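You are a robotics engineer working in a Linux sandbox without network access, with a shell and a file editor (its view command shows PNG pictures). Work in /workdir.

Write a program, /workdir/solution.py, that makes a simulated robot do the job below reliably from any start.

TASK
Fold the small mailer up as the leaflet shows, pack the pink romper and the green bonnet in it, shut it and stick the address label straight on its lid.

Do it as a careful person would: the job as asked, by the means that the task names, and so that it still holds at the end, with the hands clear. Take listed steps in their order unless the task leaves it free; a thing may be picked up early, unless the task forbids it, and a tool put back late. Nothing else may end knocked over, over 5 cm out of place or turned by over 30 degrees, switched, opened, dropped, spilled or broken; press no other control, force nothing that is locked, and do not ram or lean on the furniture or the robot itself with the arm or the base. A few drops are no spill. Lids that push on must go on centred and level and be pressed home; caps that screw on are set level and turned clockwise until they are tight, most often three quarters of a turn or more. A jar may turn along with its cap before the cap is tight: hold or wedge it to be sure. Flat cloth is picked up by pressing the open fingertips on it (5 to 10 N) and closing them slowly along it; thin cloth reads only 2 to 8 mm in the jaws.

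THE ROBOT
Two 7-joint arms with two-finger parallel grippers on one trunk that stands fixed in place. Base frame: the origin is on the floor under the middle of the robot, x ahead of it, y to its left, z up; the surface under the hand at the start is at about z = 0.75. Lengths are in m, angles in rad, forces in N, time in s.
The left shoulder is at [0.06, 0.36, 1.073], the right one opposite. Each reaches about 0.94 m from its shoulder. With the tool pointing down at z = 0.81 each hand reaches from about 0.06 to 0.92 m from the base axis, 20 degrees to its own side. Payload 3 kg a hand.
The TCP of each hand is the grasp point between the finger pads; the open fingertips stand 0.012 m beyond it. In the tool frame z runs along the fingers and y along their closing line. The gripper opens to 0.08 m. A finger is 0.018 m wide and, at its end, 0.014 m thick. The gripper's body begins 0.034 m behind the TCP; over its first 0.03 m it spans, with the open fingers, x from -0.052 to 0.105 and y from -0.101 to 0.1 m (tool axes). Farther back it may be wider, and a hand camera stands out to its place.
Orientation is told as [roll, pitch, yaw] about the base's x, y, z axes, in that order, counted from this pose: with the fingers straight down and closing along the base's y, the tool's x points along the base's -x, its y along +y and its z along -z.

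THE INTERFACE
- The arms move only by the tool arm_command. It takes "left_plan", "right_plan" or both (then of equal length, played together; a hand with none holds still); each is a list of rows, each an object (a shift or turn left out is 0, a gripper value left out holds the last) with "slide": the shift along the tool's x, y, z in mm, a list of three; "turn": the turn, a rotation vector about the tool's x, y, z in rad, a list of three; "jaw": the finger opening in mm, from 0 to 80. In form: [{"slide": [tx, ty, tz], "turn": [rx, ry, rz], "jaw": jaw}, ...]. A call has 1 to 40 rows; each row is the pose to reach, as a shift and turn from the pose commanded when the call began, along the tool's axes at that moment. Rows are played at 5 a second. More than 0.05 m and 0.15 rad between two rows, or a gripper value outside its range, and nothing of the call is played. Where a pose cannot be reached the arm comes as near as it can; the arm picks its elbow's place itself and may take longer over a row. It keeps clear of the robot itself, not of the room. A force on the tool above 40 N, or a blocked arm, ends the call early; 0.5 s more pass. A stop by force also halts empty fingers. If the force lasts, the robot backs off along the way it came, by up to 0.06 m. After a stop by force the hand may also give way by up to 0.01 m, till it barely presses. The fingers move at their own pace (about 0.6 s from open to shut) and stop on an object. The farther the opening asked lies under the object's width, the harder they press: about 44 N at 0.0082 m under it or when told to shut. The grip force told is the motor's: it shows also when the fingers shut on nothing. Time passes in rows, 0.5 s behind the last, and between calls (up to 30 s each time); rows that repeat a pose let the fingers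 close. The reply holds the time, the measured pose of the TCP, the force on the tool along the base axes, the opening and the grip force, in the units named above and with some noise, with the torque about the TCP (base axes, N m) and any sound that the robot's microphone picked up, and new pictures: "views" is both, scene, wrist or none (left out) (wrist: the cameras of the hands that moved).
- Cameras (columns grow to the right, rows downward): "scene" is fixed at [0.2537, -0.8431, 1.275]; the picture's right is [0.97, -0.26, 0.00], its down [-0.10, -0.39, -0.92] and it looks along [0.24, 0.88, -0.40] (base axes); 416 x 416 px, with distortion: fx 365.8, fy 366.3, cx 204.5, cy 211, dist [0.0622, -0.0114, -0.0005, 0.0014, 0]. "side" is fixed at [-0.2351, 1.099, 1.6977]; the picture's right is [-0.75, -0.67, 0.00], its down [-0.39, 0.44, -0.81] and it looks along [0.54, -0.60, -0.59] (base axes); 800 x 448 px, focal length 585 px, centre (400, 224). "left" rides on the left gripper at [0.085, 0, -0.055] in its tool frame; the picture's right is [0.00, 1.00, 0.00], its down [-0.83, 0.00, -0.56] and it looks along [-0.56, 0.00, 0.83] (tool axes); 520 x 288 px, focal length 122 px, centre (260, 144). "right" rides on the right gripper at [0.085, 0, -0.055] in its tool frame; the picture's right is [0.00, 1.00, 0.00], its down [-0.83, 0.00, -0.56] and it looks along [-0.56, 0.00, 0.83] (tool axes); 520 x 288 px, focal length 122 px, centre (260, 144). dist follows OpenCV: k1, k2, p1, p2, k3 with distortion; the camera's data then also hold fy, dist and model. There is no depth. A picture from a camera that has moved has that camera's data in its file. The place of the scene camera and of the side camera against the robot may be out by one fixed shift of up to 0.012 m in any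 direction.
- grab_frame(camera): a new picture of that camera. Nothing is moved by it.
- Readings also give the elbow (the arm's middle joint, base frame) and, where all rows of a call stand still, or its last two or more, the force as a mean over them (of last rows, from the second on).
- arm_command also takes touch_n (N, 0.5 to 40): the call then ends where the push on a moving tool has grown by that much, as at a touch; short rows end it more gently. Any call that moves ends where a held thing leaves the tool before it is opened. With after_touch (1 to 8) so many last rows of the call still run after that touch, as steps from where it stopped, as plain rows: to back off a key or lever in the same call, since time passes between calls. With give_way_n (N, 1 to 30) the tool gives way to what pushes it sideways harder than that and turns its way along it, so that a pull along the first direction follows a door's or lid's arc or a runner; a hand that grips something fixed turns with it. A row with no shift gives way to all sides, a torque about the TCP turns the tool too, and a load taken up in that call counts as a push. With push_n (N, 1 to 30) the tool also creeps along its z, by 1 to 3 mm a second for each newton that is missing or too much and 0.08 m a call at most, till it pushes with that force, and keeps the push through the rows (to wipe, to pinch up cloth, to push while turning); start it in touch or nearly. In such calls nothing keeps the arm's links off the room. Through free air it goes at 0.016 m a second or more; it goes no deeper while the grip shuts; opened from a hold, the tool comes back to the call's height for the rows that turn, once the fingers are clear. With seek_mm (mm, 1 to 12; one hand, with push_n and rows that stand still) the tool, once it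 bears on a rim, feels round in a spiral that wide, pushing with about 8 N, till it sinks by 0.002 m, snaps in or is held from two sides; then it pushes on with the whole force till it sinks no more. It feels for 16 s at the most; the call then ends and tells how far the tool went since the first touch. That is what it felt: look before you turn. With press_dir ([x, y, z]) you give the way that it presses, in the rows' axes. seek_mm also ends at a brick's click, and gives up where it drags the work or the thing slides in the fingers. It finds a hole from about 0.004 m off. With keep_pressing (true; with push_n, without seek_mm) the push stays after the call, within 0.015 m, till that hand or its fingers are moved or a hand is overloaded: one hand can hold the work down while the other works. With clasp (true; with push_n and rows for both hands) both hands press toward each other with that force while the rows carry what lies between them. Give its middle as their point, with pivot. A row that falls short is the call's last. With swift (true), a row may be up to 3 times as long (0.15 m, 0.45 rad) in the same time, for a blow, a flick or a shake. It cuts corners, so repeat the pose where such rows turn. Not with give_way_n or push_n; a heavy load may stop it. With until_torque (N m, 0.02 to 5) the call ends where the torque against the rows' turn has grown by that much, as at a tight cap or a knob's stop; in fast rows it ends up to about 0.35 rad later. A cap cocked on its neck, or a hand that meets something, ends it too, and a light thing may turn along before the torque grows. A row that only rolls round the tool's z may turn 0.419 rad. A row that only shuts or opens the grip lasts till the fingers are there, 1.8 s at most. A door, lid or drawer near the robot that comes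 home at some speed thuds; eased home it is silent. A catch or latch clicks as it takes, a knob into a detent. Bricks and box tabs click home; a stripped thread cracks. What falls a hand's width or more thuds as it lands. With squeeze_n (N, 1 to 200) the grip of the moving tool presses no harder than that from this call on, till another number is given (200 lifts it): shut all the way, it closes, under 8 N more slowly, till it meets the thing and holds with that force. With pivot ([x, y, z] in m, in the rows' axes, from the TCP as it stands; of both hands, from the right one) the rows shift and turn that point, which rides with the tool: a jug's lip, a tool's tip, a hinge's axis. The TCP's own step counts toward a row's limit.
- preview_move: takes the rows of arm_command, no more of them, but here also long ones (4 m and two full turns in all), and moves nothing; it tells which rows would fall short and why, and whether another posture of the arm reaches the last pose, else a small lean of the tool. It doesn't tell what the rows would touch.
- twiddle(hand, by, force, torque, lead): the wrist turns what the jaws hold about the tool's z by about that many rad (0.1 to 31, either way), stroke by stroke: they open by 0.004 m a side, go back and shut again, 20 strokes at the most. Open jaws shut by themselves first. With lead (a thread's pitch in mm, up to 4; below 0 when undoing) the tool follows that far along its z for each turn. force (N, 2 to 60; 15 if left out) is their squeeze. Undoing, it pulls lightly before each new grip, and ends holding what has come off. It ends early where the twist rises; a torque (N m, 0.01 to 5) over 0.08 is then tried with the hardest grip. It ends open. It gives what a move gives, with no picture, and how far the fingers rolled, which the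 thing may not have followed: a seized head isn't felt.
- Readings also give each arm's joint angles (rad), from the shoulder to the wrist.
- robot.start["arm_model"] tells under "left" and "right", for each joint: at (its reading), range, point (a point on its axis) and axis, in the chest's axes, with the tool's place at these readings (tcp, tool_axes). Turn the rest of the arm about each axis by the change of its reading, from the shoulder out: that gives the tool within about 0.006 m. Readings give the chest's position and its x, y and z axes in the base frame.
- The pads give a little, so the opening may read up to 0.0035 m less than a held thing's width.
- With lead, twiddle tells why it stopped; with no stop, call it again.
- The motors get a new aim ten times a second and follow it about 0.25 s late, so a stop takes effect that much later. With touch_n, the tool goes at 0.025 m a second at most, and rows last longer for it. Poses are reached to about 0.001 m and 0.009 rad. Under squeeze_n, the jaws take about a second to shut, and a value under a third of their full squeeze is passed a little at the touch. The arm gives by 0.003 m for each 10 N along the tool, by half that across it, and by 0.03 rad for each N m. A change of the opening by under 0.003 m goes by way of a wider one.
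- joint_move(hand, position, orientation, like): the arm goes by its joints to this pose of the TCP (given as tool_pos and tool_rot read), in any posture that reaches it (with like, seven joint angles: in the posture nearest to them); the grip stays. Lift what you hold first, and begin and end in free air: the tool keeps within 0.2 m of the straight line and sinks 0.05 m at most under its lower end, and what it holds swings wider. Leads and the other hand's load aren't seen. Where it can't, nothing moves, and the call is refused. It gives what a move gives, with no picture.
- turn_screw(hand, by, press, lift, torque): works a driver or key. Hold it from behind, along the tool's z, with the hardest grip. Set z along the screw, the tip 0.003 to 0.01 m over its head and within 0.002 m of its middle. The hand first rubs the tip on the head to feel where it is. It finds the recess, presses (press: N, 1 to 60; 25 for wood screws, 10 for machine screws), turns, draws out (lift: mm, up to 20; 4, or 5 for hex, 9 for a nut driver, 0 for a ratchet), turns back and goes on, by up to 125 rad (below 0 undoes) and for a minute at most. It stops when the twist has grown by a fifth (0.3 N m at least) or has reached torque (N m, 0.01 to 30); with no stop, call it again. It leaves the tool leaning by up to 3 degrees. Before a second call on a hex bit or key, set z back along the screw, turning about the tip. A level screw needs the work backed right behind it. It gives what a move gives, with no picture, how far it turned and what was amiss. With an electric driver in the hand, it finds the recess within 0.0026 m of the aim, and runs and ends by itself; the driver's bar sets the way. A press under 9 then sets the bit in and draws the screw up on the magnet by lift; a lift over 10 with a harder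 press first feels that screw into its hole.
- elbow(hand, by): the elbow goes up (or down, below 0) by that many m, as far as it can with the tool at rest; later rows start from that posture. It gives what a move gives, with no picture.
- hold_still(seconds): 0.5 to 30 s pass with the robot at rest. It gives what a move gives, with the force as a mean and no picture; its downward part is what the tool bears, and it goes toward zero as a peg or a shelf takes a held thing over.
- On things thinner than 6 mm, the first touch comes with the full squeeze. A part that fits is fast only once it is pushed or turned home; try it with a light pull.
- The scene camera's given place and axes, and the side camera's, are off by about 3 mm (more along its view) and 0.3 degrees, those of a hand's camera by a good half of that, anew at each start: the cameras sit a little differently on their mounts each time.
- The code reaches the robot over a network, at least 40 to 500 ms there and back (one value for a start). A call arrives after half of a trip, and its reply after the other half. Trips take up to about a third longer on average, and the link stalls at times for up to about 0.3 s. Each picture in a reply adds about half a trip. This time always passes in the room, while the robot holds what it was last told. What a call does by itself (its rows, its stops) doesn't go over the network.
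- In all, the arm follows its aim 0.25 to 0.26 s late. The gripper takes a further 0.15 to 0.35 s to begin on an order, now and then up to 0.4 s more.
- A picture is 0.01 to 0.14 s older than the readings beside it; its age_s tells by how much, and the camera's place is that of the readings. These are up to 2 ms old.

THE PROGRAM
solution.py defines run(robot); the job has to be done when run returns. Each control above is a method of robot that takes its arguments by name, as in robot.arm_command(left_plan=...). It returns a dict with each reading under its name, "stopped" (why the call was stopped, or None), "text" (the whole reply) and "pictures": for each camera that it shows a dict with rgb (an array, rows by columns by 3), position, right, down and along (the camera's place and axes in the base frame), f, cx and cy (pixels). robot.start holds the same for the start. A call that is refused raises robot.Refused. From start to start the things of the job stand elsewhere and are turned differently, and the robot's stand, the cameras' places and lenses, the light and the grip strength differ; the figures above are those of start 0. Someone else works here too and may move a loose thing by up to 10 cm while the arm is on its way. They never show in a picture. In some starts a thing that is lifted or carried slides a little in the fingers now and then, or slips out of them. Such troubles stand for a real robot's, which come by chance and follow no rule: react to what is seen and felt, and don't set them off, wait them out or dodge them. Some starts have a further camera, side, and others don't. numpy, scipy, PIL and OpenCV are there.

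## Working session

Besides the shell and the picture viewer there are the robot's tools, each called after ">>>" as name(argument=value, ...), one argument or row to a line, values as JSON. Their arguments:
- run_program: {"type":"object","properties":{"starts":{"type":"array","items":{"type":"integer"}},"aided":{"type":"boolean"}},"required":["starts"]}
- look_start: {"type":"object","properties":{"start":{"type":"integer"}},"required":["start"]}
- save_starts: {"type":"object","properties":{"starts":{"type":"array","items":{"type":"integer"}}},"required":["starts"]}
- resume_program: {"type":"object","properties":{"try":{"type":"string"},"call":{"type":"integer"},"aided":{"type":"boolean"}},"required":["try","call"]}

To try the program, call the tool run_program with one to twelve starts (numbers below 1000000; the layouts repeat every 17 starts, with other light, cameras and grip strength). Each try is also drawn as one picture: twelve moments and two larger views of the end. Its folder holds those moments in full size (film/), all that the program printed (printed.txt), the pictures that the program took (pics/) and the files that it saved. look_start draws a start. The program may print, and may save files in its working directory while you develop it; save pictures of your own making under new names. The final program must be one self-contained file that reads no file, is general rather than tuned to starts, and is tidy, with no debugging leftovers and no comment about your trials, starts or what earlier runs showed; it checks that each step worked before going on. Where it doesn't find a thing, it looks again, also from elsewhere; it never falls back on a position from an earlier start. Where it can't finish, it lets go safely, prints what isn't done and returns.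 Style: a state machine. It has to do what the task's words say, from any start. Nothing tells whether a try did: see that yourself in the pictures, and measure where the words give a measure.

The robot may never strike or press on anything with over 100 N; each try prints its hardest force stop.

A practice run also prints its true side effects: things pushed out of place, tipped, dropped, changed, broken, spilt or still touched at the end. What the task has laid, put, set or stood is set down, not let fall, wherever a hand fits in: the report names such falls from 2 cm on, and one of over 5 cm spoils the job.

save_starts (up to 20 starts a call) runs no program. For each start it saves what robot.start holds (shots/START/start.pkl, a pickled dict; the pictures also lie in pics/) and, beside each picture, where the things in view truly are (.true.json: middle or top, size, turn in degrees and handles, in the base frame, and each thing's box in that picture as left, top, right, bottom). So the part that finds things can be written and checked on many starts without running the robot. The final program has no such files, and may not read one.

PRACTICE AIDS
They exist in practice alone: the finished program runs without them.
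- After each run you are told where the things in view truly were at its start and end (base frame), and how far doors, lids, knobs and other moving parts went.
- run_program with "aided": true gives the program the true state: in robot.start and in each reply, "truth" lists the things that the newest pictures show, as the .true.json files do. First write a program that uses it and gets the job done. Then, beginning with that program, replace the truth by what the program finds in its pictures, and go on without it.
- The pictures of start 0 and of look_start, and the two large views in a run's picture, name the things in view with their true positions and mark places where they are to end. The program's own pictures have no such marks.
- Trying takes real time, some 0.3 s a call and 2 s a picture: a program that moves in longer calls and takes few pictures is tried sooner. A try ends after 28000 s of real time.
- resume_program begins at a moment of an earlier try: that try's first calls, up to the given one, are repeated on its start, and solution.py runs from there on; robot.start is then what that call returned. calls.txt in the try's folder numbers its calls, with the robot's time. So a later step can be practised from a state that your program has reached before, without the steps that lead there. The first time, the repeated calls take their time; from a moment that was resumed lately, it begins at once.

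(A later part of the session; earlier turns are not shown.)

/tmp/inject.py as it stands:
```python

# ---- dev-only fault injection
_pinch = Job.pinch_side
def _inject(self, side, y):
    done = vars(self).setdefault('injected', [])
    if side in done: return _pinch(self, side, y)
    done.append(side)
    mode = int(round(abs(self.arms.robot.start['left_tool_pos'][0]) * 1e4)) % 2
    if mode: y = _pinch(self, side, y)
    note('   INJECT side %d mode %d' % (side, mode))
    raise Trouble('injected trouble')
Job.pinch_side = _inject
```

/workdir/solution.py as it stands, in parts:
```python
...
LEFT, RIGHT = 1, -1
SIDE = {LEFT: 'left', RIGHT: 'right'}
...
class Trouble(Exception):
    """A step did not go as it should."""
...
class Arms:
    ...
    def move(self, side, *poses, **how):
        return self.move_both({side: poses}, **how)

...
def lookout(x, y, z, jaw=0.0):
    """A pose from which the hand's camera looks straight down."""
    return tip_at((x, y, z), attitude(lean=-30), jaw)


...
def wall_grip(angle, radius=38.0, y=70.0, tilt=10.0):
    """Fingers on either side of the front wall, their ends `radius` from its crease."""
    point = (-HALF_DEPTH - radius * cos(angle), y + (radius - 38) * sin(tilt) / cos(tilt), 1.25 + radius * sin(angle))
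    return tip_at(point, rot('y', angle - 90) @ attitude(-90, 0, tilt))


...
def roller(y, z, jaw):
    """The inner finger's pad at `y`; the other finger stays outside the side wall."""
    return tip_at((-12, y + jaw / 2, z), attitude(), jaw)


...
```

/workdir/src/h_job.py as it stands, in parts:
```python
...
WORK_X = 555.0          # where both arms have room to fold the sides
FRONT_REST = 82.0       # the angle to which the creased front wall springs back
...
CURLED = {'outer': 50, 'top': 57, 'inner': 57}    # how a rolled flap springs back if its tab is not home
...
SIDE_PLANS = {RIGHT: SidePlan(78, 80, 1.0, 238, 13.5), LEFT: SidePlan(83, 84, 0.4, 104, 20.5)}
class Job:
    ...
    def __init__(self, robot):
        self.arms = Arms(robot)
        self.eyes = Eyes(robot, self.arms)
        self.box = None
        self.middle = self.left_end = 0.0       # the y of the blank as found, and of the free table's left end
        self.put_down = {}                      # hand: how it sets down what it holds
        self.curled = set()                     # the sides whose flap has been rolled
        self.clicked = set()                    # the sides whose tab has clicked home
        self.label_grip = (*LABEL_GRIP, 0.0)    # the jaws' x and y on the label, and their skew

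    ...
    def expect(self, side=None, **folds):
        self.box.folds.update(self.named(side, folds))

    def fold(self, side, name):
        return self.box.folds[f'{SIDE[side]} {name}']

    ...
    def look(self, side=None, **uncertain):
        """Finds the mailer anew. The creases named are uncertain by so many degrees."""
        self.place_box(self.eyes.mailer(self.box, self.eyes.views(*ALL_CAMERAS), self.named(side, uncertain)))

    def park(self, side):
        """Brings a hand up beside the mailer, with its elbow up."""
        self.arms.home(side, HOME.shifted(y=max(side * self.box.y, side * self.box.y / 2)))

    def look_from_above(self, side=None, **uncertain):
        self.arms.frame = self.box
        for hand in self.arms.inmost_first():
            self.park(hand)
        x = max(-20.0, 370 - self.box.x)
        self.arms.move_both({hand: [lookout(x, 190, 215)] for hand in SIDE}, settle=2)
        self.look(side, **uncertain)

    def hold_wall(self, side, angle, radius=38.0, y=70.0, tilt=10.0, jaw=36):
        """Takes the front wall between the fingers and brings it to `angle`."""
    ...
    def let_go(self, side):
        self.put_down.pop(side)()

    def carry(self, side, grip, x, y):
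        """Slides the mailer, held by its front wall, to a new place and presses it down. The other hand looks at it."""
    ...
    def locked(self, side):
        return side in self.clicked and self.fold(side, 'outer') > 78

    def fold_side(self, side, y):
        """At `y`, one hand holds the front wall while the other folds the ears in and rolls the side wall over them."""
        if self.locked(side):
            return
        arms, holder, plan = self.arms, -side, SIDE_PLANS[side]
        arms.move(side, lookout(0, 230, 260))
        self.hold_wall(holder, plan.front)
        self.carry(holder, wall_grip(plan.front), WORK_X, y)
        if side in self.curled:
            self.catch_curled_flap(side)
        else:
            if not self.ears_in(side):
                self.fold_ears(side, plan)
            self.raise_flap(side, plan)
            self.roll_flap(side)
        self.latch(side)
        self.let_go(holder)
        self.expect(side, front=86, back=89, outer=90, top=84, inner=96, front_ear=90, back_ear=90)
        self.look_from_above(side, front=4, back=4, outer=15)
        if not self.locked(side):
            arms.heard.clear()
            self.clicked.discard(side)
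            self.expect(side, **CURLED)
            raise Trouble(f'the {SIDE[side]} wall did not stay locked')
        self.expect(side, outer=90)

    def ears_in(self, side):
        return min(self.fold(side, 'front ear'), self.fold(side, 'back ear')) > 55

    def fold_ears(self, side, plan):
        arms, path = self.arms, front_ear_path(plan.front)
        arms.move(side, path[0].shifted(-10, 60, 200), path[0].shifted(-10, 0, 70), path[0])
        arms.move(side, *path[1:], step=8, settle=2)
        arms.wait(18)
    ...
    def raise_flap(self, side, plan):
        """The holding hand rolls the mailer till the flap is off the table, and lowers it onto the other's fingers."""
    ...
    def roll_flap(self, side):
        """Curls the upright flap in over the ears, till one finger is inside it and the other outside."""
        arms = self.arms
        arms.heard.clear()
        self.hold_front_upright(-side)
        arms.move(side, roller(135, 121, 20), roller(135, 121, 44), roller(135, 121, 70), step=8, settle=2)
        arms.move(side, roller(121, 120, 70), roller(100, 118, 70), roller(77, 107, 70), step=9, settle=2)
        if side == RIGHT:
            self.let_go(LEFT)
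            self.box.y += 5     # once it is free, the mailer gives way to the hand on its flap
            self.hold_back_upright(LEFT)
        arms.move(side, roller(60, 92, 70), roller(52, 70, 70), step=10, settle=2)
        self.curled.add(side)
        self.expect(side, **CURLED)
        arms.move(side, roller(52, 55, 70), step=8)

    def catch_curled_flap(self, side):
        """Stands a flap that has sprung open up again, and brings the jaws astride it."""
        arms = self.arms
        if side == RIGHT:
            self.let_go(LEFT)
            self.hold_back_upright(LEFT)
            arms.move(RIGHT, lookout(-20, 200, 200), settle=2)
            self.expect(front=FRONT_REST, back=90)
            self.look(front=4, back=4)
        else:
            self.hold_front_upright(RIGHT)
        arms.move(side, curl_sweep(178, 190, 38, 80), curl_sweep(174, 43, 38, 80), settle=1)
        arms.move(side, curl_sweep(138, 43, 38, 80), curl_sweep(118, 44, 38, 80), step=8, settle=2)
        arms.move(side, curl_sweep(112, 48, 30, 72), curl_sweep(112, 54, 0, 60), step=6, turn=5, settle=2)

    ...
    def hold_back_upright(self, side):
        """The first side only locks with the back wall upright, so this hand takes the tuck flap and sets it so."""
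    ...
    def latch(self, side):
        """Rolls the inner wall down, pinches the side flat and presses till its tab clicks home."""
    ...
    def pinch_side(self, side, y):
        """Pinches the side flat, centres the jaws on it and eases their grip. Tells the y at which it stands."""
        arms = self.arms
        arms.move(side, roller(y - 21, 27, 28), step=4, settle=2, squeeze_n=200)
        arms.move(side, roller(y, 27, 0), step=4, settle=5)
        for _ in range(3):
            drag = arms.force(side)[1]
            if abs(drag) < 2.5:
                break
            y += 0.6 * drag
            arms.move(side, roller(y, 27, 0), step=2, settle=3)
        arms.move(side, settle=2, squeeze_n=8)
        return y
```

```bash
cd /workdir && python3 - <<'E'
p='src/h_job.py'; s=open(p).read()
a=s.index("    def fold_side(self, side, y):"); b=s.index("    def ears_in")
s=s[:a]+'''    def fold_side(self, side, y):
        """At `y`, one hand holds the front wall while the other folds the ears in and rolls the side wall over them."""
        if self.locked(side):
            return
        if side in self.pinched:
            self.catch_curled_flap(side, y)
        elif self.fold(side, 'top') > 35:
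            raise Trouble(f'the {SIDE[side]} flap is half rolled and cannot be taken up again')
        else:
            self.present_side(side, y)
            if not self.ears_in(side):
                self.fold_ears(side, SIDE_PLANS[side])
            self.raise_flap(side, SIDE_PLANS[side])
            self.roll_flap(side)
        self.latch(side)
        self.let_go(-side)
        self.expect(side, front=86, back=89, outer=90, top=84, inner=96, front_ear=90, back_ear=90)
        self.look_from_above(side, front=4, back=4, outer=15)
        if not self.locked(side):
            self.arms.heard.clear()
            self.clicked.discard(side)
            self.expect(side, **CURLED)
            raise Trouble(f'the {SIDE[side]} wall did not stay locked')
        self.expect(side, outer=90)

    def present_side(self, side, y):
        """The other hand takes the front wall and brings the mailer to where this hand has room."""
        angle = SIDE_PLANS[side].front
        self.arms.move(side, lookout(0, 230, 260))
        self.hold_wall(-side, angle)
        self.carry(-side, wall_grip(angle), WORK_X, y)

'''+s[b:]
s=s.replace('''        self.curled.add(side)
        self.expect(side, **CURLED)
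''','''        self.expect(side, **CURLED)
''')
s=s.replace('''    def catch_curled_flap(self, side):''','''    def catch_curled_flap(self, side, y):''')
s=s.replace('''            self.let_go(LEFT)
            self.hold_back_upright(LEFT)
            arms.move(RIGHT, lookout(-20, 200, 200), settle=2)
            self.expect(front=FRONT_REST, back=90)
            self.look(front=4, back=4)
        else:
''','''            self.hold_back_upright(LEFT)
            self.expect(back=90)
            self.look(front=4, back=4)
            self.park(RIGHT)
        else:
            self.present_side(LEFT, y)
''')
s=s.replace('''        arms.move(side, roller(y, 27, 0), step=4, settle=5)
''','''        arms.move(side, roller(y, 27, 0), step=4, settle=5)
        self.pinched.add(side)
''')
s=s.replace('''        self.curled = set()                     # the sides whose flap has been rolled
''','''        self.pinched = set()                    # the sides whose wall has been pinched flat
''')
open(p,'w').write(s)
E
sed -i 's/^    mode = .*/    mode = 1/' /tmp/inject.py
python3 build.py fall=0 recover=1 extra=/tmp/inject.py && python3 dev/audit.py 9; python3 build.py fall=0 recover=1 extra=/tmp/inject.py stop=fold_left; grep -n "def catch_curled" -A16 solution.py; awk 'length>120' src/*.py
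```

```text
layout 9
TROUBLE fold_right 142 injected trouble
Could not fold and lock the right wall: injected trouble.
TROUBLE fold_left 228 injected trouble
Could not fold and lock the left wall: injected trouble.
The mailer is packed, shut and labelled.
END square_walls t=1054 wall=4
  hands raise_front:1249<raise_front 18 fin- palm
  hands clear_hands:1806<clear_hands 21 blk palm
  hands let_go_tuck:1447<clear_hands 21 blk palm
  hands roll_flap:1411<fold_left 18 palm blk
  hands roll_flap:1413<fold_left 15 palm blk
  hands latch:1453<fold_left 10 palm blk
  hands pinch_side:1472<fold_left 14 palm blk
  hands catch_curled_flap:1428<fold_left 10 palm blk
1415:    def catch_curled_flap(self, side, y):
1416-        """Stands a flap that has sprung open up again, and brings the jaws astride it."""
1417-        arms = self.arms
1418-        if side == RIGHT:
1419-            self.hold_back_upright(LEFT)
1420-            self.expect(back=90)
1421-            self.look(front=4, back=4)
1422-            self.park(RIGHT)
1423-        else:
1424-            self.present_side(LEFT, y)
1425-            self.hold_front_upright(RIGHT)
1426-        arms.move(side, curl_sweep(178, 190, 38, 80), curl_sweep(174, 43, 38, 80), settle=1)
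1427-        arms.move(side, curl_sweep(138, 43, 38, 80), curl_sweep(118, 44, 38, 80), step=8, settle=2)
1428-        arms.move(side, curl_sweep(112, 48, 30, 72), curl_sweep(112, 54, 0, 60), step=6, turn=5, settle=2)
1429-
1430-    def hold_front_upright(self, side):
1431-        self.arms.move(side, *[wall_grip(angle).shifted(z=-4) for angle in (84, 87, 90)], step=4, settle=2)
```

>>> run_program(
  starts=[134,128,141,136],
  aided=true,
)

```text
start 134: the program ran to its end; ended at 375 s after 170 calls; force stops 0; side effects: none; picture: runs/086_start134/film.png
truly, at the start (base frame, m): small mailer middle [0.597, -0.05, 0.751], turned -90.0 degrees; pink romper middle [0.623, 0.268, 0.758], turned 0.0 degrees; small mailer inside top [0.601, -0.05, 0.753], turned -90.0 degrees; green bonnet middle [0.571, 0.374, 0.759], turned 162.0 degrees; address label middle [0.584, -0.423, 0.825], turned -94.0 degrees; small mailer left inner wall middle [0.597, 0.157, 0.751], turned to -0.0 degrees (shut 90.0, open 0.0); small mailer right back ear middle [0.676, -0.171, 0.751], turned to 0.0 degrees (shut 90.0, open 0.0); small mailer right outer wall middle [0.597, -0.186, 0.751], turned to -0.0 degrees (shut 90.0, open 0.0); small mailer left wall top middle [0.597, 0.122, 0.751], turned to -0.0 degrees (shut 90.0, open 0.0); small mailer right wall top middle [0.597, -0.222, 0.751], turned to -0.0 degrees (shut 90.0, open 0.0); small mailer right inner wall middle [0.597, -0.257, 0.751], turned to -0.0 degrees (shut 90.0, open 0.0); small mailer right lid wing middle [0.757, -0.166, 0.751], turned to 0.0 degrees (shut 90.0, open 0.0); small mailer left outer wall middle [0.597, 0.086, 0.751], turned to -0.0 degrees (shut 90.0, open 0.0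); small mailer back wall middle [0.678, -0.05, 0.751], turned to -0.0 degrees (shut 90.0, open 0.0); small mailer right front ear middle [0.518, -0.171, 0.751], turned to -0.0 degrees (shut 90.0, open 0.0); small mailer lid middle [0.757, -0.05, 0.751], turned to -0.0 degrees (shut 90.0, open 0.0)
truly, at the end (base frame, m): small mailer middle [0.547, -0.015, 0.751], turned -90.0 degrees; pink romper middle [0.623, 0.268, 0.758], turned 0.0 degrees; small mailer inside top [0.551, -0.015, 0.753], turned -90.0 degrees; green bonnet middle [0.571, 0.374, 0.759], turned 162.0 degrees; address label middle [0.584, -0.423, 0.825], turned -94.0 degrees; small mailer left lid wing middle [0.598, 0.101, 0.863], turned to 0.1 degrees (shut 90.0, open 0.0); small mailer right lid wing middle [0.598, -0.13, 0.863], turned to 0.2 degrees (shut 90.0, open 0.0); small mailer right wall top middle [0.547, -0.115, 0.817], turned to 80.3 degrees (shut 90.0, open 0.0); small mailer tuck flap middle [0.599, -0.015, 0.939], turned to 0.8 degrees (shut 90.0, open 0.0); small mailer left front ear middle [0.493, 0.107, 0.782], turned to -0.8 degrees (shut 90.0, open 0.0); small mailer right outer wall middle [0.547, -0.118, 0.784], turned to 89.6 degrees (shut 90.0, open 0.0); small mailer right front ear middle [0.514, -0.114, 0.786], turned to 89.7 degrees (shut 90.0, open 0.0); small mailer right inner wall middle [0.547, -0.111, 0.786], turned to 99.0 degrees (shut 90.0, open 0.0); small mailer left back ear middle [0.597, 0.107, 0.782], turned to -0.9 degrees (shut 90.0, open 0.0); small mailer right back ear middle [0.575, -0.115, 0.783], turned to 89.4 degrees (shut 90.0, open 0.0); small mailer left inner wall middle [0.547, 0.192, 0.753], turned to 1.0 degrees (shut 90.0, open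 0.0)
truly, parts that move: small mailer left inner wall turns from 90 (shut) to 0 (open) degrees: -0 at the start, -0 to 3 on the way, 1 at the end; small mailer right back ear turns from 90 (shut) to 0 (open) degrees: 0 at the start, -1.2 to 137.5 on the way, 89.4 at the end; small mailer right outer wall turns from 90 (shut) to 0 (open) degrees: -0 at the start, -0 to 90.4 on the way, 89.6 at the end; small mailer left wall top turns from 90 (shut) to 0 (open) degrees: -0 at the start, -0.8 to 3.5 on the way, 1 at the end; small mailer right wall top turns from 90 (shut) to 0 (open) degrees: -0 at the start, -0.1 to 93 on the way, 80.3 at the end; small mailer right inner wall turns from 90 (shut) to 0 (open) degrees: -0 at the start, -0 to 111.7 on the way, 99 at the end; small mailer right lid wing turns from 90 (shut) to 0 (open) degrees: 0 at the start, 0 to 0.3 on the way, 0.2 at the end; small mailer left outer wall turns from 90 (shut) to 0 (open) degrees: -0 at the start, -0 to 2.7 on the way, 0.1 at the end
TROUBLE fold_right 132 injected trouble
Could not fold and lock the right wall: injected trouble.
END fold_left t=374 wall=873

start 128: the program ran to its end; ended at 405 s after 184 calls; force stops 0; side effects: none; picture: runs/086_start128/film.png
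truly, at the start (base frame, m): small mailer middle [0.488, -0.049, 0.751], turned -91.0 degrees; pink romper middle [0.526, 0.274, 0.758], turned 7.0 degrees; small mailer inside top [0.492, -0.049, 0.753], turned -91.0 degrees; green bonnet middle [0.495, 0.393, 0.759], turned 9.0 degrees; address label middle [0.458, -0.452, 0.825], turned -81.0 degrees; small mailer right back ear middle [0.565, -0.171, 0.751], turned to 0.0 degrees (shut 90.0, open 0.0); small mailer left inner wall middle [0.492, 0.158, 0.751], turned to -0.0 degrees (shut 90.0, open 0.0); small mailer right wall top middle [0.485, -0.221, 0.751], turned to -0.0 degrees (shut 90.0, open 0.0); small mailer left wall top middle [0.491, 0.123, 0.751], turned to -0.0 degrees (shut 90.0, open 0.0); small mailer right outer wall middle [0.485, -0.185, 0.751], turned to -0.0 degrees (shut 90.0, open 0.0); small mailer right inner wall middle [0.484, -0.256, 0.751], turned to -0.0 degrees (shut 90.0, open 0.0); small mailer right lid wing middle [0.646, -0.167, 0.751], turned to 0.0 degrees (shut 90.0, open 0.0); small mailer left outer wall middle [0.49, 0.087, 0.751], turned to -0.0 degrees (shut 90.0, open 0.0); small mailer left back ear middle [0.57, 0.071, 0.751], turned to 0.0 degrees (shut 90.0, open 0.0); small mailer right front ear middle [0.406, -0.169, 0.751], turned to -0.0 degrees (shut 90.0, open 0.0); small mailer back wall middle [0.569, -0.05, 0.751], turned to -0.0 degrees (shut 90.0, open 0.0)
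truly, at the end (base frame, m): small mailer middle [0.549, -0.014, 0.751], turned -90.0 degrees; pink romper middle [0.526, 0.274, 0.758], turned 7.0 degrees; small mailer inside top [0.553, -0.014, 0.753], turned -90.0 degrees; green bonnet middle [0.495, 0.393, 0.759], turned 9.0 degrees; address label middle [0.458, -0.452, 0.825], turned -81.0 degrees; small mailer right lid wing middle [0.6, -0.13, 0.863], turned to 0.2 degrees (shut 90.0, open 0.0); small mailer left lid wing middle [0.599, 0.102, 0.863], turned to 0.1 degrees (shut 90.0, open 0.0); small mailer right wall top middle [0.55, -0.115, 0.817], turned to 81.8 degrees (shut 90.0, open 0.0); small mailer tuck flap middle [0.598, -0.014, 0.939], turned to 1.5 degrees (shut 90.0, open 0.0); small mailer right outer wall middle [0.55, -0.118, 0.784], turned to 89.6 degrees (shut 90.0, open 0.0); small mailer right front ear middle [0.517, -0.115, 0.785], turned to 89.4 degrees (shut 90.0, open 0.0); small mailer left front ear middle [0.495, 0.106, 0.782], turned to -0.8 degrees (shut 90.0, open 0.0); small mailer right inner wall middle [0.55, -0.111, 0.786], turned to 97.5 degrees (shut 90.0, open 0.0); small mailer left back ear middle [0.598, 0.107, 0.782], turned to -1.0 degrees (shut 90.0, open 0.0); small mailer right back ear middle [0.578, -0.114, 0.783], turned to 89.4 degrees (shut 90.0, open 0.0); small mailer left inner wall middle [0.548, 0.192, 0.753], turned to 1.0 degrees (shut 90.0, open 0.0)
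truly, parts that move: small mailer right back ear turns from 90 (shut) to 0 (open) degrees: 0 at the start, -1.2 to 138.1 on the way, 89.4 at the end; small mailer left inner wall turns from 90 (shut) to 0 (open) degrees: -0 at the start, -0 to 2.9 on the way, 1 at the end; small mailer right wall top turns from 90 (shut) to 0 (open) degrees: -0 at the start, -0 to 92.6 on the way, 81.8 at the end; small mailer left wall top turns from 90 (shut) to 0 (open) degrees: -0 at the start, -0.8 to 3.4 on the way, 1 at the end; small mailer right outer wall turns from 90 (shut) to 0 (open) degrees: -0 at the start, -0 to 90.4 on the way, 89.6 at the end; small mailer right inner wall turns from 90 (shut) to 0 (open) degrees: -0 at the start, -0 to 111.1 on the way, 97.5 at the end; small mailer right lid wing turns from 90 (shut) to 0 (open) degrees: 0 at the start, 0 to 0.3 on the way, 0.2 at the end; small mailer left outer wall turns from 90 (shut) to 0 (open) degrees: -0 at the start, -0 to 2.7 on the way, 0.2 at the end
TROUBLE fold_right 142 injected trouble
Could not fold and lock the right wall: injected trouble.
END fold_left t=404 wall=894

start 141: the program ran to its end; ended at 372 s after 171 calls; force stops 0; side effects: none; picture: runs/086_start141/film.png
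truly, at the start (base frame, m): small mailer middle [0.547, -0.1, 0.751], turned -90.0 degrees; pink romper middle [0.591, 0.241, 0.758], turned 6.0 degrees; small mailer inside top [0.551, -0.1, 0.753], turned -90.0 degrees; green bonnet middle [0.513, 0.367, 0.759], turned -85.0 degrees; address label middle [0.547, -0.46, 0.825], turned -90.0 degrees; label feeder middle [0.59, -0.46, 0.787], turned -90.0 degrees; small mailer right inner wall middle [0.547, -0.307, 0.751], turned to -0.0 degrees (shut 90.0, open 0.0); small mailer right wall top middle [0.547, -0.272, 0.751], turned to -0.0 degrees (shut 90.0, open 0.0); small mailer right outer wall middle [0.547, -0.236, 0.751], turned to -0.0 degrees (shut 90.0, open 0.0); small mailer right back ear middle [0.626, -0.221, 0.751], turned to 0.0 degrees (shut 90.0, open 0.0); small mailer left inner wall middle [0.547, 0.107, 0.751], turned to -0.0 degrees (shut 90.0, open 0.0); small mailer right lid wing middle [0.707, -0.216, 0.751], turned to 0.0 degrees (shut 90.0, open 0.0); small mailer left wall top middle [0.547, 0.072, 0.751], turned to -0.0 degrees (shut 90.0, open 0.0); small mailer right front ear middle [0.467, -0.221, 0.751], turned to -0.0 degrees (shut 90.0, open 0.0); bagged navy top middle [0.817, 0.327, 0.782], turned -88.0 degrees; small mailer left outer wall middle [0.547, 0.036, 0.751], turned to -0.0 degrees (shut 90.0, open 0.0)
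truly, at the end (base frame, m): small mailer middle [0.556, -0.063, 0.751], turned -90.0 degrees; pink romper middle [0.591, 0.241, 0.758], turned 6.0 degrees; small mailer inside top [0.56, -0.063, 0.753], turned -90.0 degrees; green bonnet middle [0.513, 0.367, 0.759], turned -85.0 degrees; address label middle [0.547, -0.46, 0.825], turned -90.0 degrees; small mailer right lid wing middle [0.603, -0.179, 0.863], turned to -0.2 degrees (shut 90.0, open 0.0); small mailer left lid wing middle [0.601, 0.053, 0.863], turned to 0.1 degrees (shut 90.0, open 0.0); small mailer right wall top middle [0.557, -0.163, 0.817], turned to 87.1 degrees (shut 90.0, open 0.0); small mailer tuck flap middle [0.6, -0.063, 0.939], turned to -0.7 degrees (shut 90.0, open 0.0); small mailer right outer wall middle [0.557, -0.167, 0.784], turned to 89.6 degrees (shut 90.0, open 0.0); small mailer right front ear middle [0.526, -0.164, 0.785], turned to 89.4 degrees (shut 90.0, open 0.0); small mailer right inner wall middle [0.557, -0.16, 0.785], turned to 92.3 degrees (shut 90.0, open 0.0); small mailer left front ear middle [0.503, 0.057, 0.782], turned to -0.6 degrees (shut 90.0, open 0.0); small mailer right back ear middle [0.584, -0.163, 0.782], turned to 89.4 degrees (shut 90.0, open 0.0); small mailer left back ear middle [0.604, 0.058, 0.782], turned to -1.0 degrees (shut 90.0, open 0.0); small mailer lid middle [0.602, -0.063, 0.863], turned to 1.4 degrees (shut 90.0, open 0.0)
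truly, parts that move: small mailer right inner wall turns from 90 (shut) to 0 (open) degrees: -0 at the start, -0 to 109.8 on the way, 92.3 at the end; small mailer right wall top turns from 90 (shut) to 0 (open) degrees: -0 at the start, -0 to 94.4 on the way, 87.1 at the end; small mailer right outer wall turns from 90 (shut) to 0 (open) degrees: -0 at the start, -0 to 90.4 on the way, 89.6 at the end; small mailer right back ear turns from 90 (shut) to 0 (open) degrees: 0 at the start, -1.1 to 143.4 on the way, 89.4 at the end; small mailer left inner wall turns from 90 (shut) to 0 (open) degrees: -0 at the start, -0 to 2.7 on the way, 1 at the end; small mailer right lid wing turns from 90 (shut) to 0 (open) degrees: 0 at the start, -0.2 to 0.3 on the way, -0.2 at the end; small mailer left wall top turns from 90 (shut) to 0 (open) degrees: -0 at the start, -0.8 to 3.3 on the way, 1 at the end; small mailer right front ear turns from 90 (shut) to 0 (open) degrees: -0 at the start, -6.5 to 142.1 on the way, 89.4 at the end
TROUBLE fold_right 132 injected trouble
Could not fold and lock the right wall: injected trouble.
END fold_left t=371 wall=821

start 136: the program ran to its end; ended at 453 s after 182 calls; force stops 0; side effects: none; picture: runs/086_start136/film.png
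truly, at the start (base frame, m): small mailer middle [0.341, 0.1, 0.751], turned -88.0 degrees; pink romper middle [0.355, 0.414, 0.758], turned -3.0 degrees; small mailer inside top [0.345, 0.101, 0.753], turned -88.0 degrees; green bonnet middle [0.319, 0.537, 0.759], turned 48.0 degrees; address label middle [0.291, -0.298, 0.825], turned -80.0 degrees; small mailer right lid wing middle [0.505, -0.01, 0.751], turned to 0.0 degrees (shut 90.0, open 0.0); small mailer left inner wall middle [0.333, 0.307, 0.751], turned to -0.0 degrees (shut 90.0, open 0.0); small mailer tuck flap middle [0.577, 0.109, 0.751], turned to -0.0 degrees (shut 90.0, open 0.0); small mailer right back ear middle [0.424, -0.018, 0.751], turned to 0.0 degrees (shut 90.0, open 0.0); small mailer lid middle [0.501, 0.106, 0.751], turned to -0.0 degrees (shut 90.0, open 0.0); bagged navy top middle [0.617, 0.527, 0.782], turned -88.0 degrees; small mailer left wall top middle [0.335, 0.272, 0.751], turned to -0.0 degrees (shut 90.0, open 0.0); small mailer back wall middle [0.422, 0.103, 0.751], turned to -0.0 degrees (shut 90.0, open 0.0); small mailer left outer wall middle [0.336, 0.236, 0.751], turned to -0.0 degrees (shut 90.0, open 0.0); small mailer left back ear middle [0.416, 0.224, 0.751], turned to 0.0 degrees (shut 90.0, open 0.0); small mailer right outer wall middle [0.346, -0.036, 0.751], turned to -0.0 degrees (shut 90.0, open 0.0)
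truly, at the end (base frame, m): small mailer middle [0.549, 0.093, 0.751], turned -91.0 degrees; pink romper middle [0.355, 0.414, 0.758], turned -3.0 degrees; small mailer inside top [0.553, 0.093, 0.753], turned -91.0 degrees; green bonnet middle [0.319, 0.537, 0.759], turned 48.0 degrees; address label middle [0.291, -0.298, 0.825], turned -80.0 degrees; small mailer right lid wing middle [0.595, -0.024, 0.863], turned to -0.1 degrees (shut 90.0, open 0.0); small mailer left lid wing middle [0.598, 0.208, 0.863], turned to 0.3 degrees (shut 90.0, open 0.0); small mailer right wall top middle [0.547, -0.007, 0.817], turned to 82.7 degrees (shut 90.0, open 0.0); small mailer tuck flap middle [0.595, 0.092, 0.939], turned to 0.3 degrees (shut 90.0, open 0.0); small mailer right outer wall middle [0.547, -0.011, 0.784], turned to 89.6 degrees (shut 90.0, open 0.0); small mailer right front ear middle [0.515, -0.007, 0.785], turned to 89.4 degrees (shut 90.0, open 0.0); small mailer right inner wall middle [0.547, -0.004, 0.786], turned to 96.6 degrees (shut 90.0, open 0.0); small mailer left front ear middle [0.497, 0.215, 0.782], turned to -0.6 degrees (shut 90.0, open 0.0); small mailer left back ear middle [0.599, 0.213, 0.782], turned to -1.0 degrees (shut 90.0, open 0.0); small mailer right back ear middle [0.575, -0.008, 0.783], turned to 89.4 degrees (shut 90.0, open 0.0); small mailer left inner wall middle [0.551, 0.3, 0.753], turned to 0.9 degrees (shut 90.0, open 0.0)
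truly, parts that move: small mailer right lid wing turns from 90 (shut) to 0 (open) degrees: 0 at the start, -0.1 to 0.1 on the way, -0.1 at the end; small mailer left inner wall turns from 90 (shut) to 0 (open) degrees: -0 at the start, -0 to 2.9 on the way, 0.9 at the end; small mailer tuck flap turns from 90 (shut) to 0 (open) degrees: -0 at the start, -0.4 to 2.8 on the way, 0.3 at the end; small mailer right back ear turns from 90 (shut) to 0 (open) degrees: 0 at the start, -1.2 to 139 on the way, 89.4 at the end; small mailer lid turns from 90 (shut) to 0 (open) degrees: -0 at the start, -0 to 11.8 on the way, 1.4 at the end; small mailer left wall top turns from 90 (shut) to 0 (open) degrees: -0 at the start, -0.9 to 3.4 on the way, 0.9 at the end; small mailer back wall turns from 90 (shut) to 0 (open) degrees: -0 at the start, -0 to 91.1 on the way, 89.7 at the end; small mailer left outer wall turns from 90 (shut) to 0 (open) degrees: -0 at the start, -0.1 to 2.7 on the way, 0.2 at the end
TROUBLE fold_right 142 injected trouble
Could not fold and lock the right wall: injected trouble.
END fold_left t=451 wall=972
```

```bash
cd /workdir && python3 build.py final && cp solution.py /tmp/final_087.py && rm -rf /tmp/src_087 && cp -r src /tmp/src_087 && python3 mock.py 9 && wc -l solution.py && (python3 -m pyflakes solution.py 2>&1 | head); grep -n "open(\|truth\|harness\|TODO\|inject" solution.py | head; sed -n 1,30p solution.py
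```

```text
The mailer is packed, shut and labelled.
1827 solution.py
python3.13: No module named pyflakes
"""Fold the small mailer, pack the romper and the bonnet, shut it and stick the address label on its lid.

Lengths are in mm and angles in degrees, except where the robot's own interface is called.
Every path is written for the left hand, in the frame of the thing that it works on, and is mirrored for the right.
"""
import math
import re
from collections import Counter
from contextlib import suppress
from functools import partial
from itertools import product
from typing import NamedTuple, Optional

import cv2
import numpy as np
from scipy.spatial.transform import Rotation

# ---------------------------------------------------------------------------------------------------- geometry

LEFT, RIGHT = 1, -1
SIDE = {LEFT: 'left', RIGHT: 'right'}
TABLE = 750.0
DOWN = np.diag([-1.0, 1.0, -1.0])
FINGERTIP = (0, 0, 12)


def sin(angle):
    return math.sin(math.radians(angle))
```

>>> run_program(
  starts=[148,149,150,151,152,153,154,155,156,157,158,159],
)

```text
start 148: the program ran to its end; ended at 909 s after 435 calls; force stops 0; side effects: none; picture: runs/087_start148/film.png
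truly, at the start (base frame, m): small mailer middle [0.387, -0.051, 0.751], turned -92.0 degrees; pink romper middle [0.401, 0.273, 0.758], turned -14.0 degrees; small mailer inside top [0.391, -0.051, 0.753], turned -92.0 degrees; green bonnet middle [0.379, 0.412, 0.759], turned -113.0 degrees; address label middle [0.389, -0.432, 0.825], turned -92.0 degrees; bagged navy top middle [0.667, 0.377, 0.782], turned -88.0 degrees; bagged checked shirt middle [0.722, 0.391, 0.763], turned -89.0 degrees; small mailer right back ear middle [0.463, -0.175, 0.751], turned to 0.0 degrees (shut 90.0, open 0.0); small mailer right lid wing middle [0.543, -0.172, 0.751], turned to 0.0 degrees (shut 90.0, open 0.0); front flap middle [0.92, 0.383, 1.045], turned to 0.0 degrees (shut 0.0, open 90.0); front flap middle [0.922, 0.387, 0.961], turned to 0.0 degrees (shut 0.0, open 90.0); small mailer right outer wall middle [0.383, -0.187, 0.751], turned to -0.0 degrees (shut 90.0, open 0.0); small mailer back wall middle [0.469, -0.054, 0.751], turned to -0.0 degrees (shut 90.0, open 0.0); small mailer right wall top middle [0.381, -0.222, 0.751], turned to -0.0 degrees (shut 90.0, open 0.0); small mailer lid middle [0.548, -0.056, 0.751], turned to -0.0 degrees (shut 90.0, open 0.0); front flap middle [0.925, 0.373, 1.129], turned to 0.0 degrees (shut 0.0, open 90.0)
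truly, at the end (base frame, m): small mailer middle [0.554, -0.026, 0.751], turned -88.0 degrees; pink romper middle [0.56, -0.034, 0.76]; small mailer inside top [0.558, -0.026, 0.753], turned -88.0 degrees; green bonnet middle [0.553, -0.03, 0.776]; address label middle [0.553, -0.022, 0.816], turned -87.0 degrees; small mailer right wall top middle [0.558, -0.126, 0.817], turned to 87.7 degrees (shut 90.0, open 0.0); small mailer left wall top middle [0.55, 0.074, 0.817], turned to 89.9 degrees (shut 90.0, open 0.0); small mailer right lid wing middle [0.56, -0.118, 0.791], turned to 89.1 degrees (shut 90.0, open 0.0); small mailer left lid wing middle [0.553, 0.066, 0.791], turned to 89.1 degrees (shut 90.0, open 0.0); small mailer right outer wall middle [0.558, -0.13, 0.784], turned to 89.6 degrees (shut 90.0, open 0.0); small mailer left outer wall middle [0.55, 0.077, 0.784], turned to 89.6 degrees (shut 90.0, open 0.0); small mailer right inner wall middle [0.558, -0.122, 0.785], turned to 91.6 degrees (shut 90.0, open 0.0); small mailer right front ear middle [0.531, -0.127, 0.783], turned to 89.4 degrees (shut 90.0, open 0.0); small mailer left inner wall middle [0.551, 0.07, 0.785], turned to 89.5 degrees (shut 90.0, open 0.0); small mailer left front ear middle [0.523, 0.073, 0.783], turned to 89.4 degrees (shut 90.0, open 0.0); small mailer right back ear middle [0.585, -0.125, 0.782], turned to 89.4 degrees (shut 90.0, open 0.0)
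truly, parts that move: small mailer right back ear turns from 90 (shut) to 0 (open) degrees: 0 at the start, -1.2 to 137.9 on the way, 89.4 at the end; small mailer right lid wing turns from 90 (shut) to 0 (open) degrees: 0 at the start, -0.5 to 147.8 on the way, 89.1 at the end; front flap turns from 0 (shut) to 90 (open) degrees: 0 at the start, 0 to 0 on the way, 0 at the end; front flap turns from 0 (shut) to 90 (open) degrees: 0 at the start, 0 to 0 on the way, 0 at the end; small mailer right outer wall turns from 90 (shut) to 0 (open) degrees: -0 at the start, -0 to 90.4 on the way, 89.6 at the end; small mailer back wall turns from 90 (shut) to 0 (open) degrees: -0 at the start, -0 to 132.8 on the way, 91.2 at the end; small mailer right wall top turns from 90 (shut) to 0 (open) degrees: -0 at the start, -0.1 to 93.5 on the way, 87.7 at the end; small mailer lid turns from 90 (shut) to 0 (open) degrees: -0 at the start, -1.4 to 93.3 on the way, 91.3 at the end
The mailer is packed, shut and labelled.

start 149: the program ran to its end; ended at 916 s after 423 calls; force stops 0; side effects: none; picture: runs/087_start149/film.png
truly, at the start (base frame, m): small mailer middle [0.547, 0.0, 0.751], turned -90.0 degrees; pink romper middle [0.58, 0.305, 0.758], turned 0.0 degrees; small mailer inside top [0.551, 0.0, 0.753], turned -90.0 degrees; green bonnet middle [0.594, 0.405, 0.759], turned -19.0 degrees; address label middle [0.526, -0.362, 0.825], turned -86.0 degrees; small mailer right wall top middle [0.547, -0.172, 0.751], turned to -0.0 degrees (shut 90.0, open 0.0); small mailer right outer wall middle [0.547, -0.136, 0.751], turned to -0.0 degrees (shut 90.0, open 0.0); small mailer right inner wall middle [0.547, -0.207, 0.751],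 turned to -0.0 degrees (shut 90.0, open 0.0); small mailer right back ear middle [0.626, -0.121, 0.751], turned to 0.0 degrees (shut 90.0, open 0.0); small mailer right front ear middle [0.468, -0.121, 0.751], turned to -0.0 degrees (shut 90.0, open 0.0); label feeder middle [0.569, -0.359, 0.787], turned -86.0 degrees; small mailer right lid wing middle [0.707, -0.116, 0.751], turned to 0.0 degrees (shut 90.0, open 0.0); small mailer left inner wall middle [0.547, 0.207, 0.751], turned to -0.0 degrees (shut 90.0, open 0.0); small mailer back wall middle [0.628, 0.0, 0.751], turned to -0.0 degrees (shut 90.0, open 0.0); small mailer left wall top middle [0.547, 0.172, 0.751], turned to -0.0 degrees (shut 90.0, open 0.0); small mailer left front ear middle [0.468, 0.121, 0.751], turned to -0.0 degrees (shut 90.0, open 0.0)
truly, at the end (base frame, m): small mailer middle [0.554, -0.028, 0.751], turned -87.0 degrees; pink romper middle [0.556, -0.028, 0.76]; small mailer inside top [0.558, -0.028, 0.753], turned -87.0 degrees; green bonnet middle [0.575, -0.032, 0.772]; address label middle [0.553, -0.024, 0.816], turned -87.0 degrees; small mailer right wall top middle [0.559, -0.128, 0.817], turned to 84.3 degrees (shut 90.0, open 0.0); small mailer left wall top middle [0.548, 0.072, 0.817], turned to 90.3 degrees (shut 90.0, open 0.0); small mailer right lid wing middle [0.56, -0.12, 0.791], turned to 89.6 degrees (shut 90.0, open 0.0); small mailer right outer wall middle [0.559, -0.131, 0.784], turned to 89.6 degrees (shut 90.0, open 0.0); small mailer left lid wing middle [0.551, 0.065, 0.791], turned to 89.1 degrees (shut 90.0, open 0.0); small mailer right inner wall middle [0.559, -0.124, 0.786], turned to 95.1 degrees (shut 90.0, open 0.0); small mailer right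 front ear middle [0.531, -0.129, 0.783], turned to 89.4 degrees (shut 90.0, open 0.0); small mailer left outer wall middle [0.548, 0.076, 0.784], turned to 89.6 degrees (shut 90.0, open 0.0); small mailer left inner wall middle [0.548, 0.069, 0.785], turned to 89.1 degrees (shut 90.0, open 0.0); small mailer left front ear middle [0.521, 0.071, 0.783], turned to 89.4 degrees (shut 90.0, open 0.0); small mailer right back ear middle [0.585, -0.126, 0.782], turned to 89.4 degrees (shut 90.0, open 0.0)
truly, parts that move: small mailer right wall top turns from 90 (shut) to 0 (open) degrees: -0 at the start, -0 to 92.1 on the way, 84.3 at the end; small mailer right outer wall turns from 90 (shut) to 0 (open) degrees: -0 at the start, -0 to 90.4 on the way, 89.6 at the end; small mailer right inner wall turns from 90 (shut) to 0 (open) degrees: -0 at the start, -0 to 111.1 on the way, 95.1 at the end; small mailer right back ear turns from 90 (shut) to 0 (open) degrees: 0 at the start, -1.1 to 136.9 on the way, 89.4 at the end; small mailer right front ear turns from 90 (shut) to 0 (open) degrees: -0 at the start, -3.9 to 141.1 on the way, 89.4 at the end; small mailer right lid wing turns from 90 (shut) to 0 (open) degrees: 0 at the start, -0.5 to 150.8 on the way, 89.6 at the end; small mailer left inner wall turns from 90 (shut) to 0 (open) degrees: -0 at the start, -0 to 110.2 on the way, 89.1 at the end; small mailer back wall turns from 90 (shut) to 0 (open) degrees: -0 at the start, -0 to 133.2 on the way, 91.2 at the end
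The mailer is packed, shut and labelled.

start 150: the program ran to its end; ended at 990 s after 439 calls; force stops 0; side effects: none; picture: runs/087_start150/film.png
truly, at the start (base frame, m): small mailer middle [0.395, -0.05, 0.751], turned -90.0 degrees; pink romper middle [0.43, 0.255, 0.758], turned 0.0 degrees; small mailer inside top [0.399, -0.05, 0.753], turned -90.0 degrees; green bonnet middle [0.389, 0.383, 0.759], turned -106.0 degrees; address label middle [0.357, -0.414, 0.825], turned -98.0 degrees; small mailer right lid wing middle [0.555, -0.164, 0.751], turned to 0.0 degrees (shut 90.0, open 0.0); small mailer right back ear middle [0.475, -0.171, 0.751], turned to 0.0 degrees (shut 90.0, open 0.0); small mailer right outer wall middle [0.396, -0.186, 0.751], turned to -0.0 degrees (shut 90.0, open 0.0); small mailer right wall top middle [0.396, -0.222, 0.751], turned to -0.0 degrees (shut 90.0, open 0.0); bagged navy top middle [0.667, 0.377, 0.782], turned -88.0 degrees; small mailer right inner wall middle [0.396, -0.257, 0.751], turned to -0.0 degrees (shut 90.0, open 0.0); small mailer lid middle [0.555, -0.049, 0.751], turned to -0.0 degrees (shut 90.0, open 0.0); small mailer back wall middle [0.476, -0.049, 0.751], turned to -0.0 degrees (shut 90.0, open 0.0); small mailer tuck flap middle [0.631, -0.048, 0.751], turned to -0.0 degrees (shut 90.0, open 0.0); small mailer right front ear middle [0.316, -0.172, 0.751], turned to -0.0 degrees (shut 90.0, open 0.0); bagged checked shirt middle [0.722, 0.391, 0.763], turned -89.0 degrees
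truly, at the end (base frame, m): small mailer middle [0.556, -0.023, 0.751], turned -89.0 degrees; pink romper middle [0.561, -0.022, 0.76]; small mailer inside top [0.56, -0.023, 0.753], turned -89.0 degrees; green bonnet middle [0.558, -0.021, 0.773]; address label middle [0.557, -0.018, 0.816], turned -89.0 degrees; small mailer right wall top middle [0.559, -0.123, 0.817], turned to 86.1 degrees (shut 90.0, open 0.0); small mailer left wall top middle [0.554, 0.077, 0.817], turned to 90.2 degrees (shut 90.0, open 0.0); small mailer right lid wing middle [0.56, -0.113, 0.791], turned to 94.4 degrees (shut 90.0, open 0.0); small mailer right outer wall middle [0.559, -0.126, 0.784], turned to 89.6 degrees (shut 90.0, open 0.0); small mailer left lid wing middle [0.556, 0.07, 0.791], turned to 89.1 degrees (shut 90.0, open 0.0); small mailer left outer wall middle [0.554, 0.081, 0.784], turned to 89.6 degrees (shut 90.0, open 0.0); small mailer right inner wall middle [0.559, -0.119, 0.785], turned to 93.3 degrees (shut 90.0, open 0.0); small mailer right front ear middle [0.531, -0.124, 0.783], turned to 89.4 degrees (shut 90.0, open 0.0); small mailer left front ear middle [0.526, 0.077, 0.783], turned to 89.4 degrees (shut 90.0, open 0.0); small mailer left inner wall middle [0.554, 0.073, 0.785], turned to 89.2 degrees (shut 90.0, open 0.0); small mailer right back ear middle [0.585, -0.122, 0.782], turned to 89.4 degrees (shut 90.0, open 0.0)
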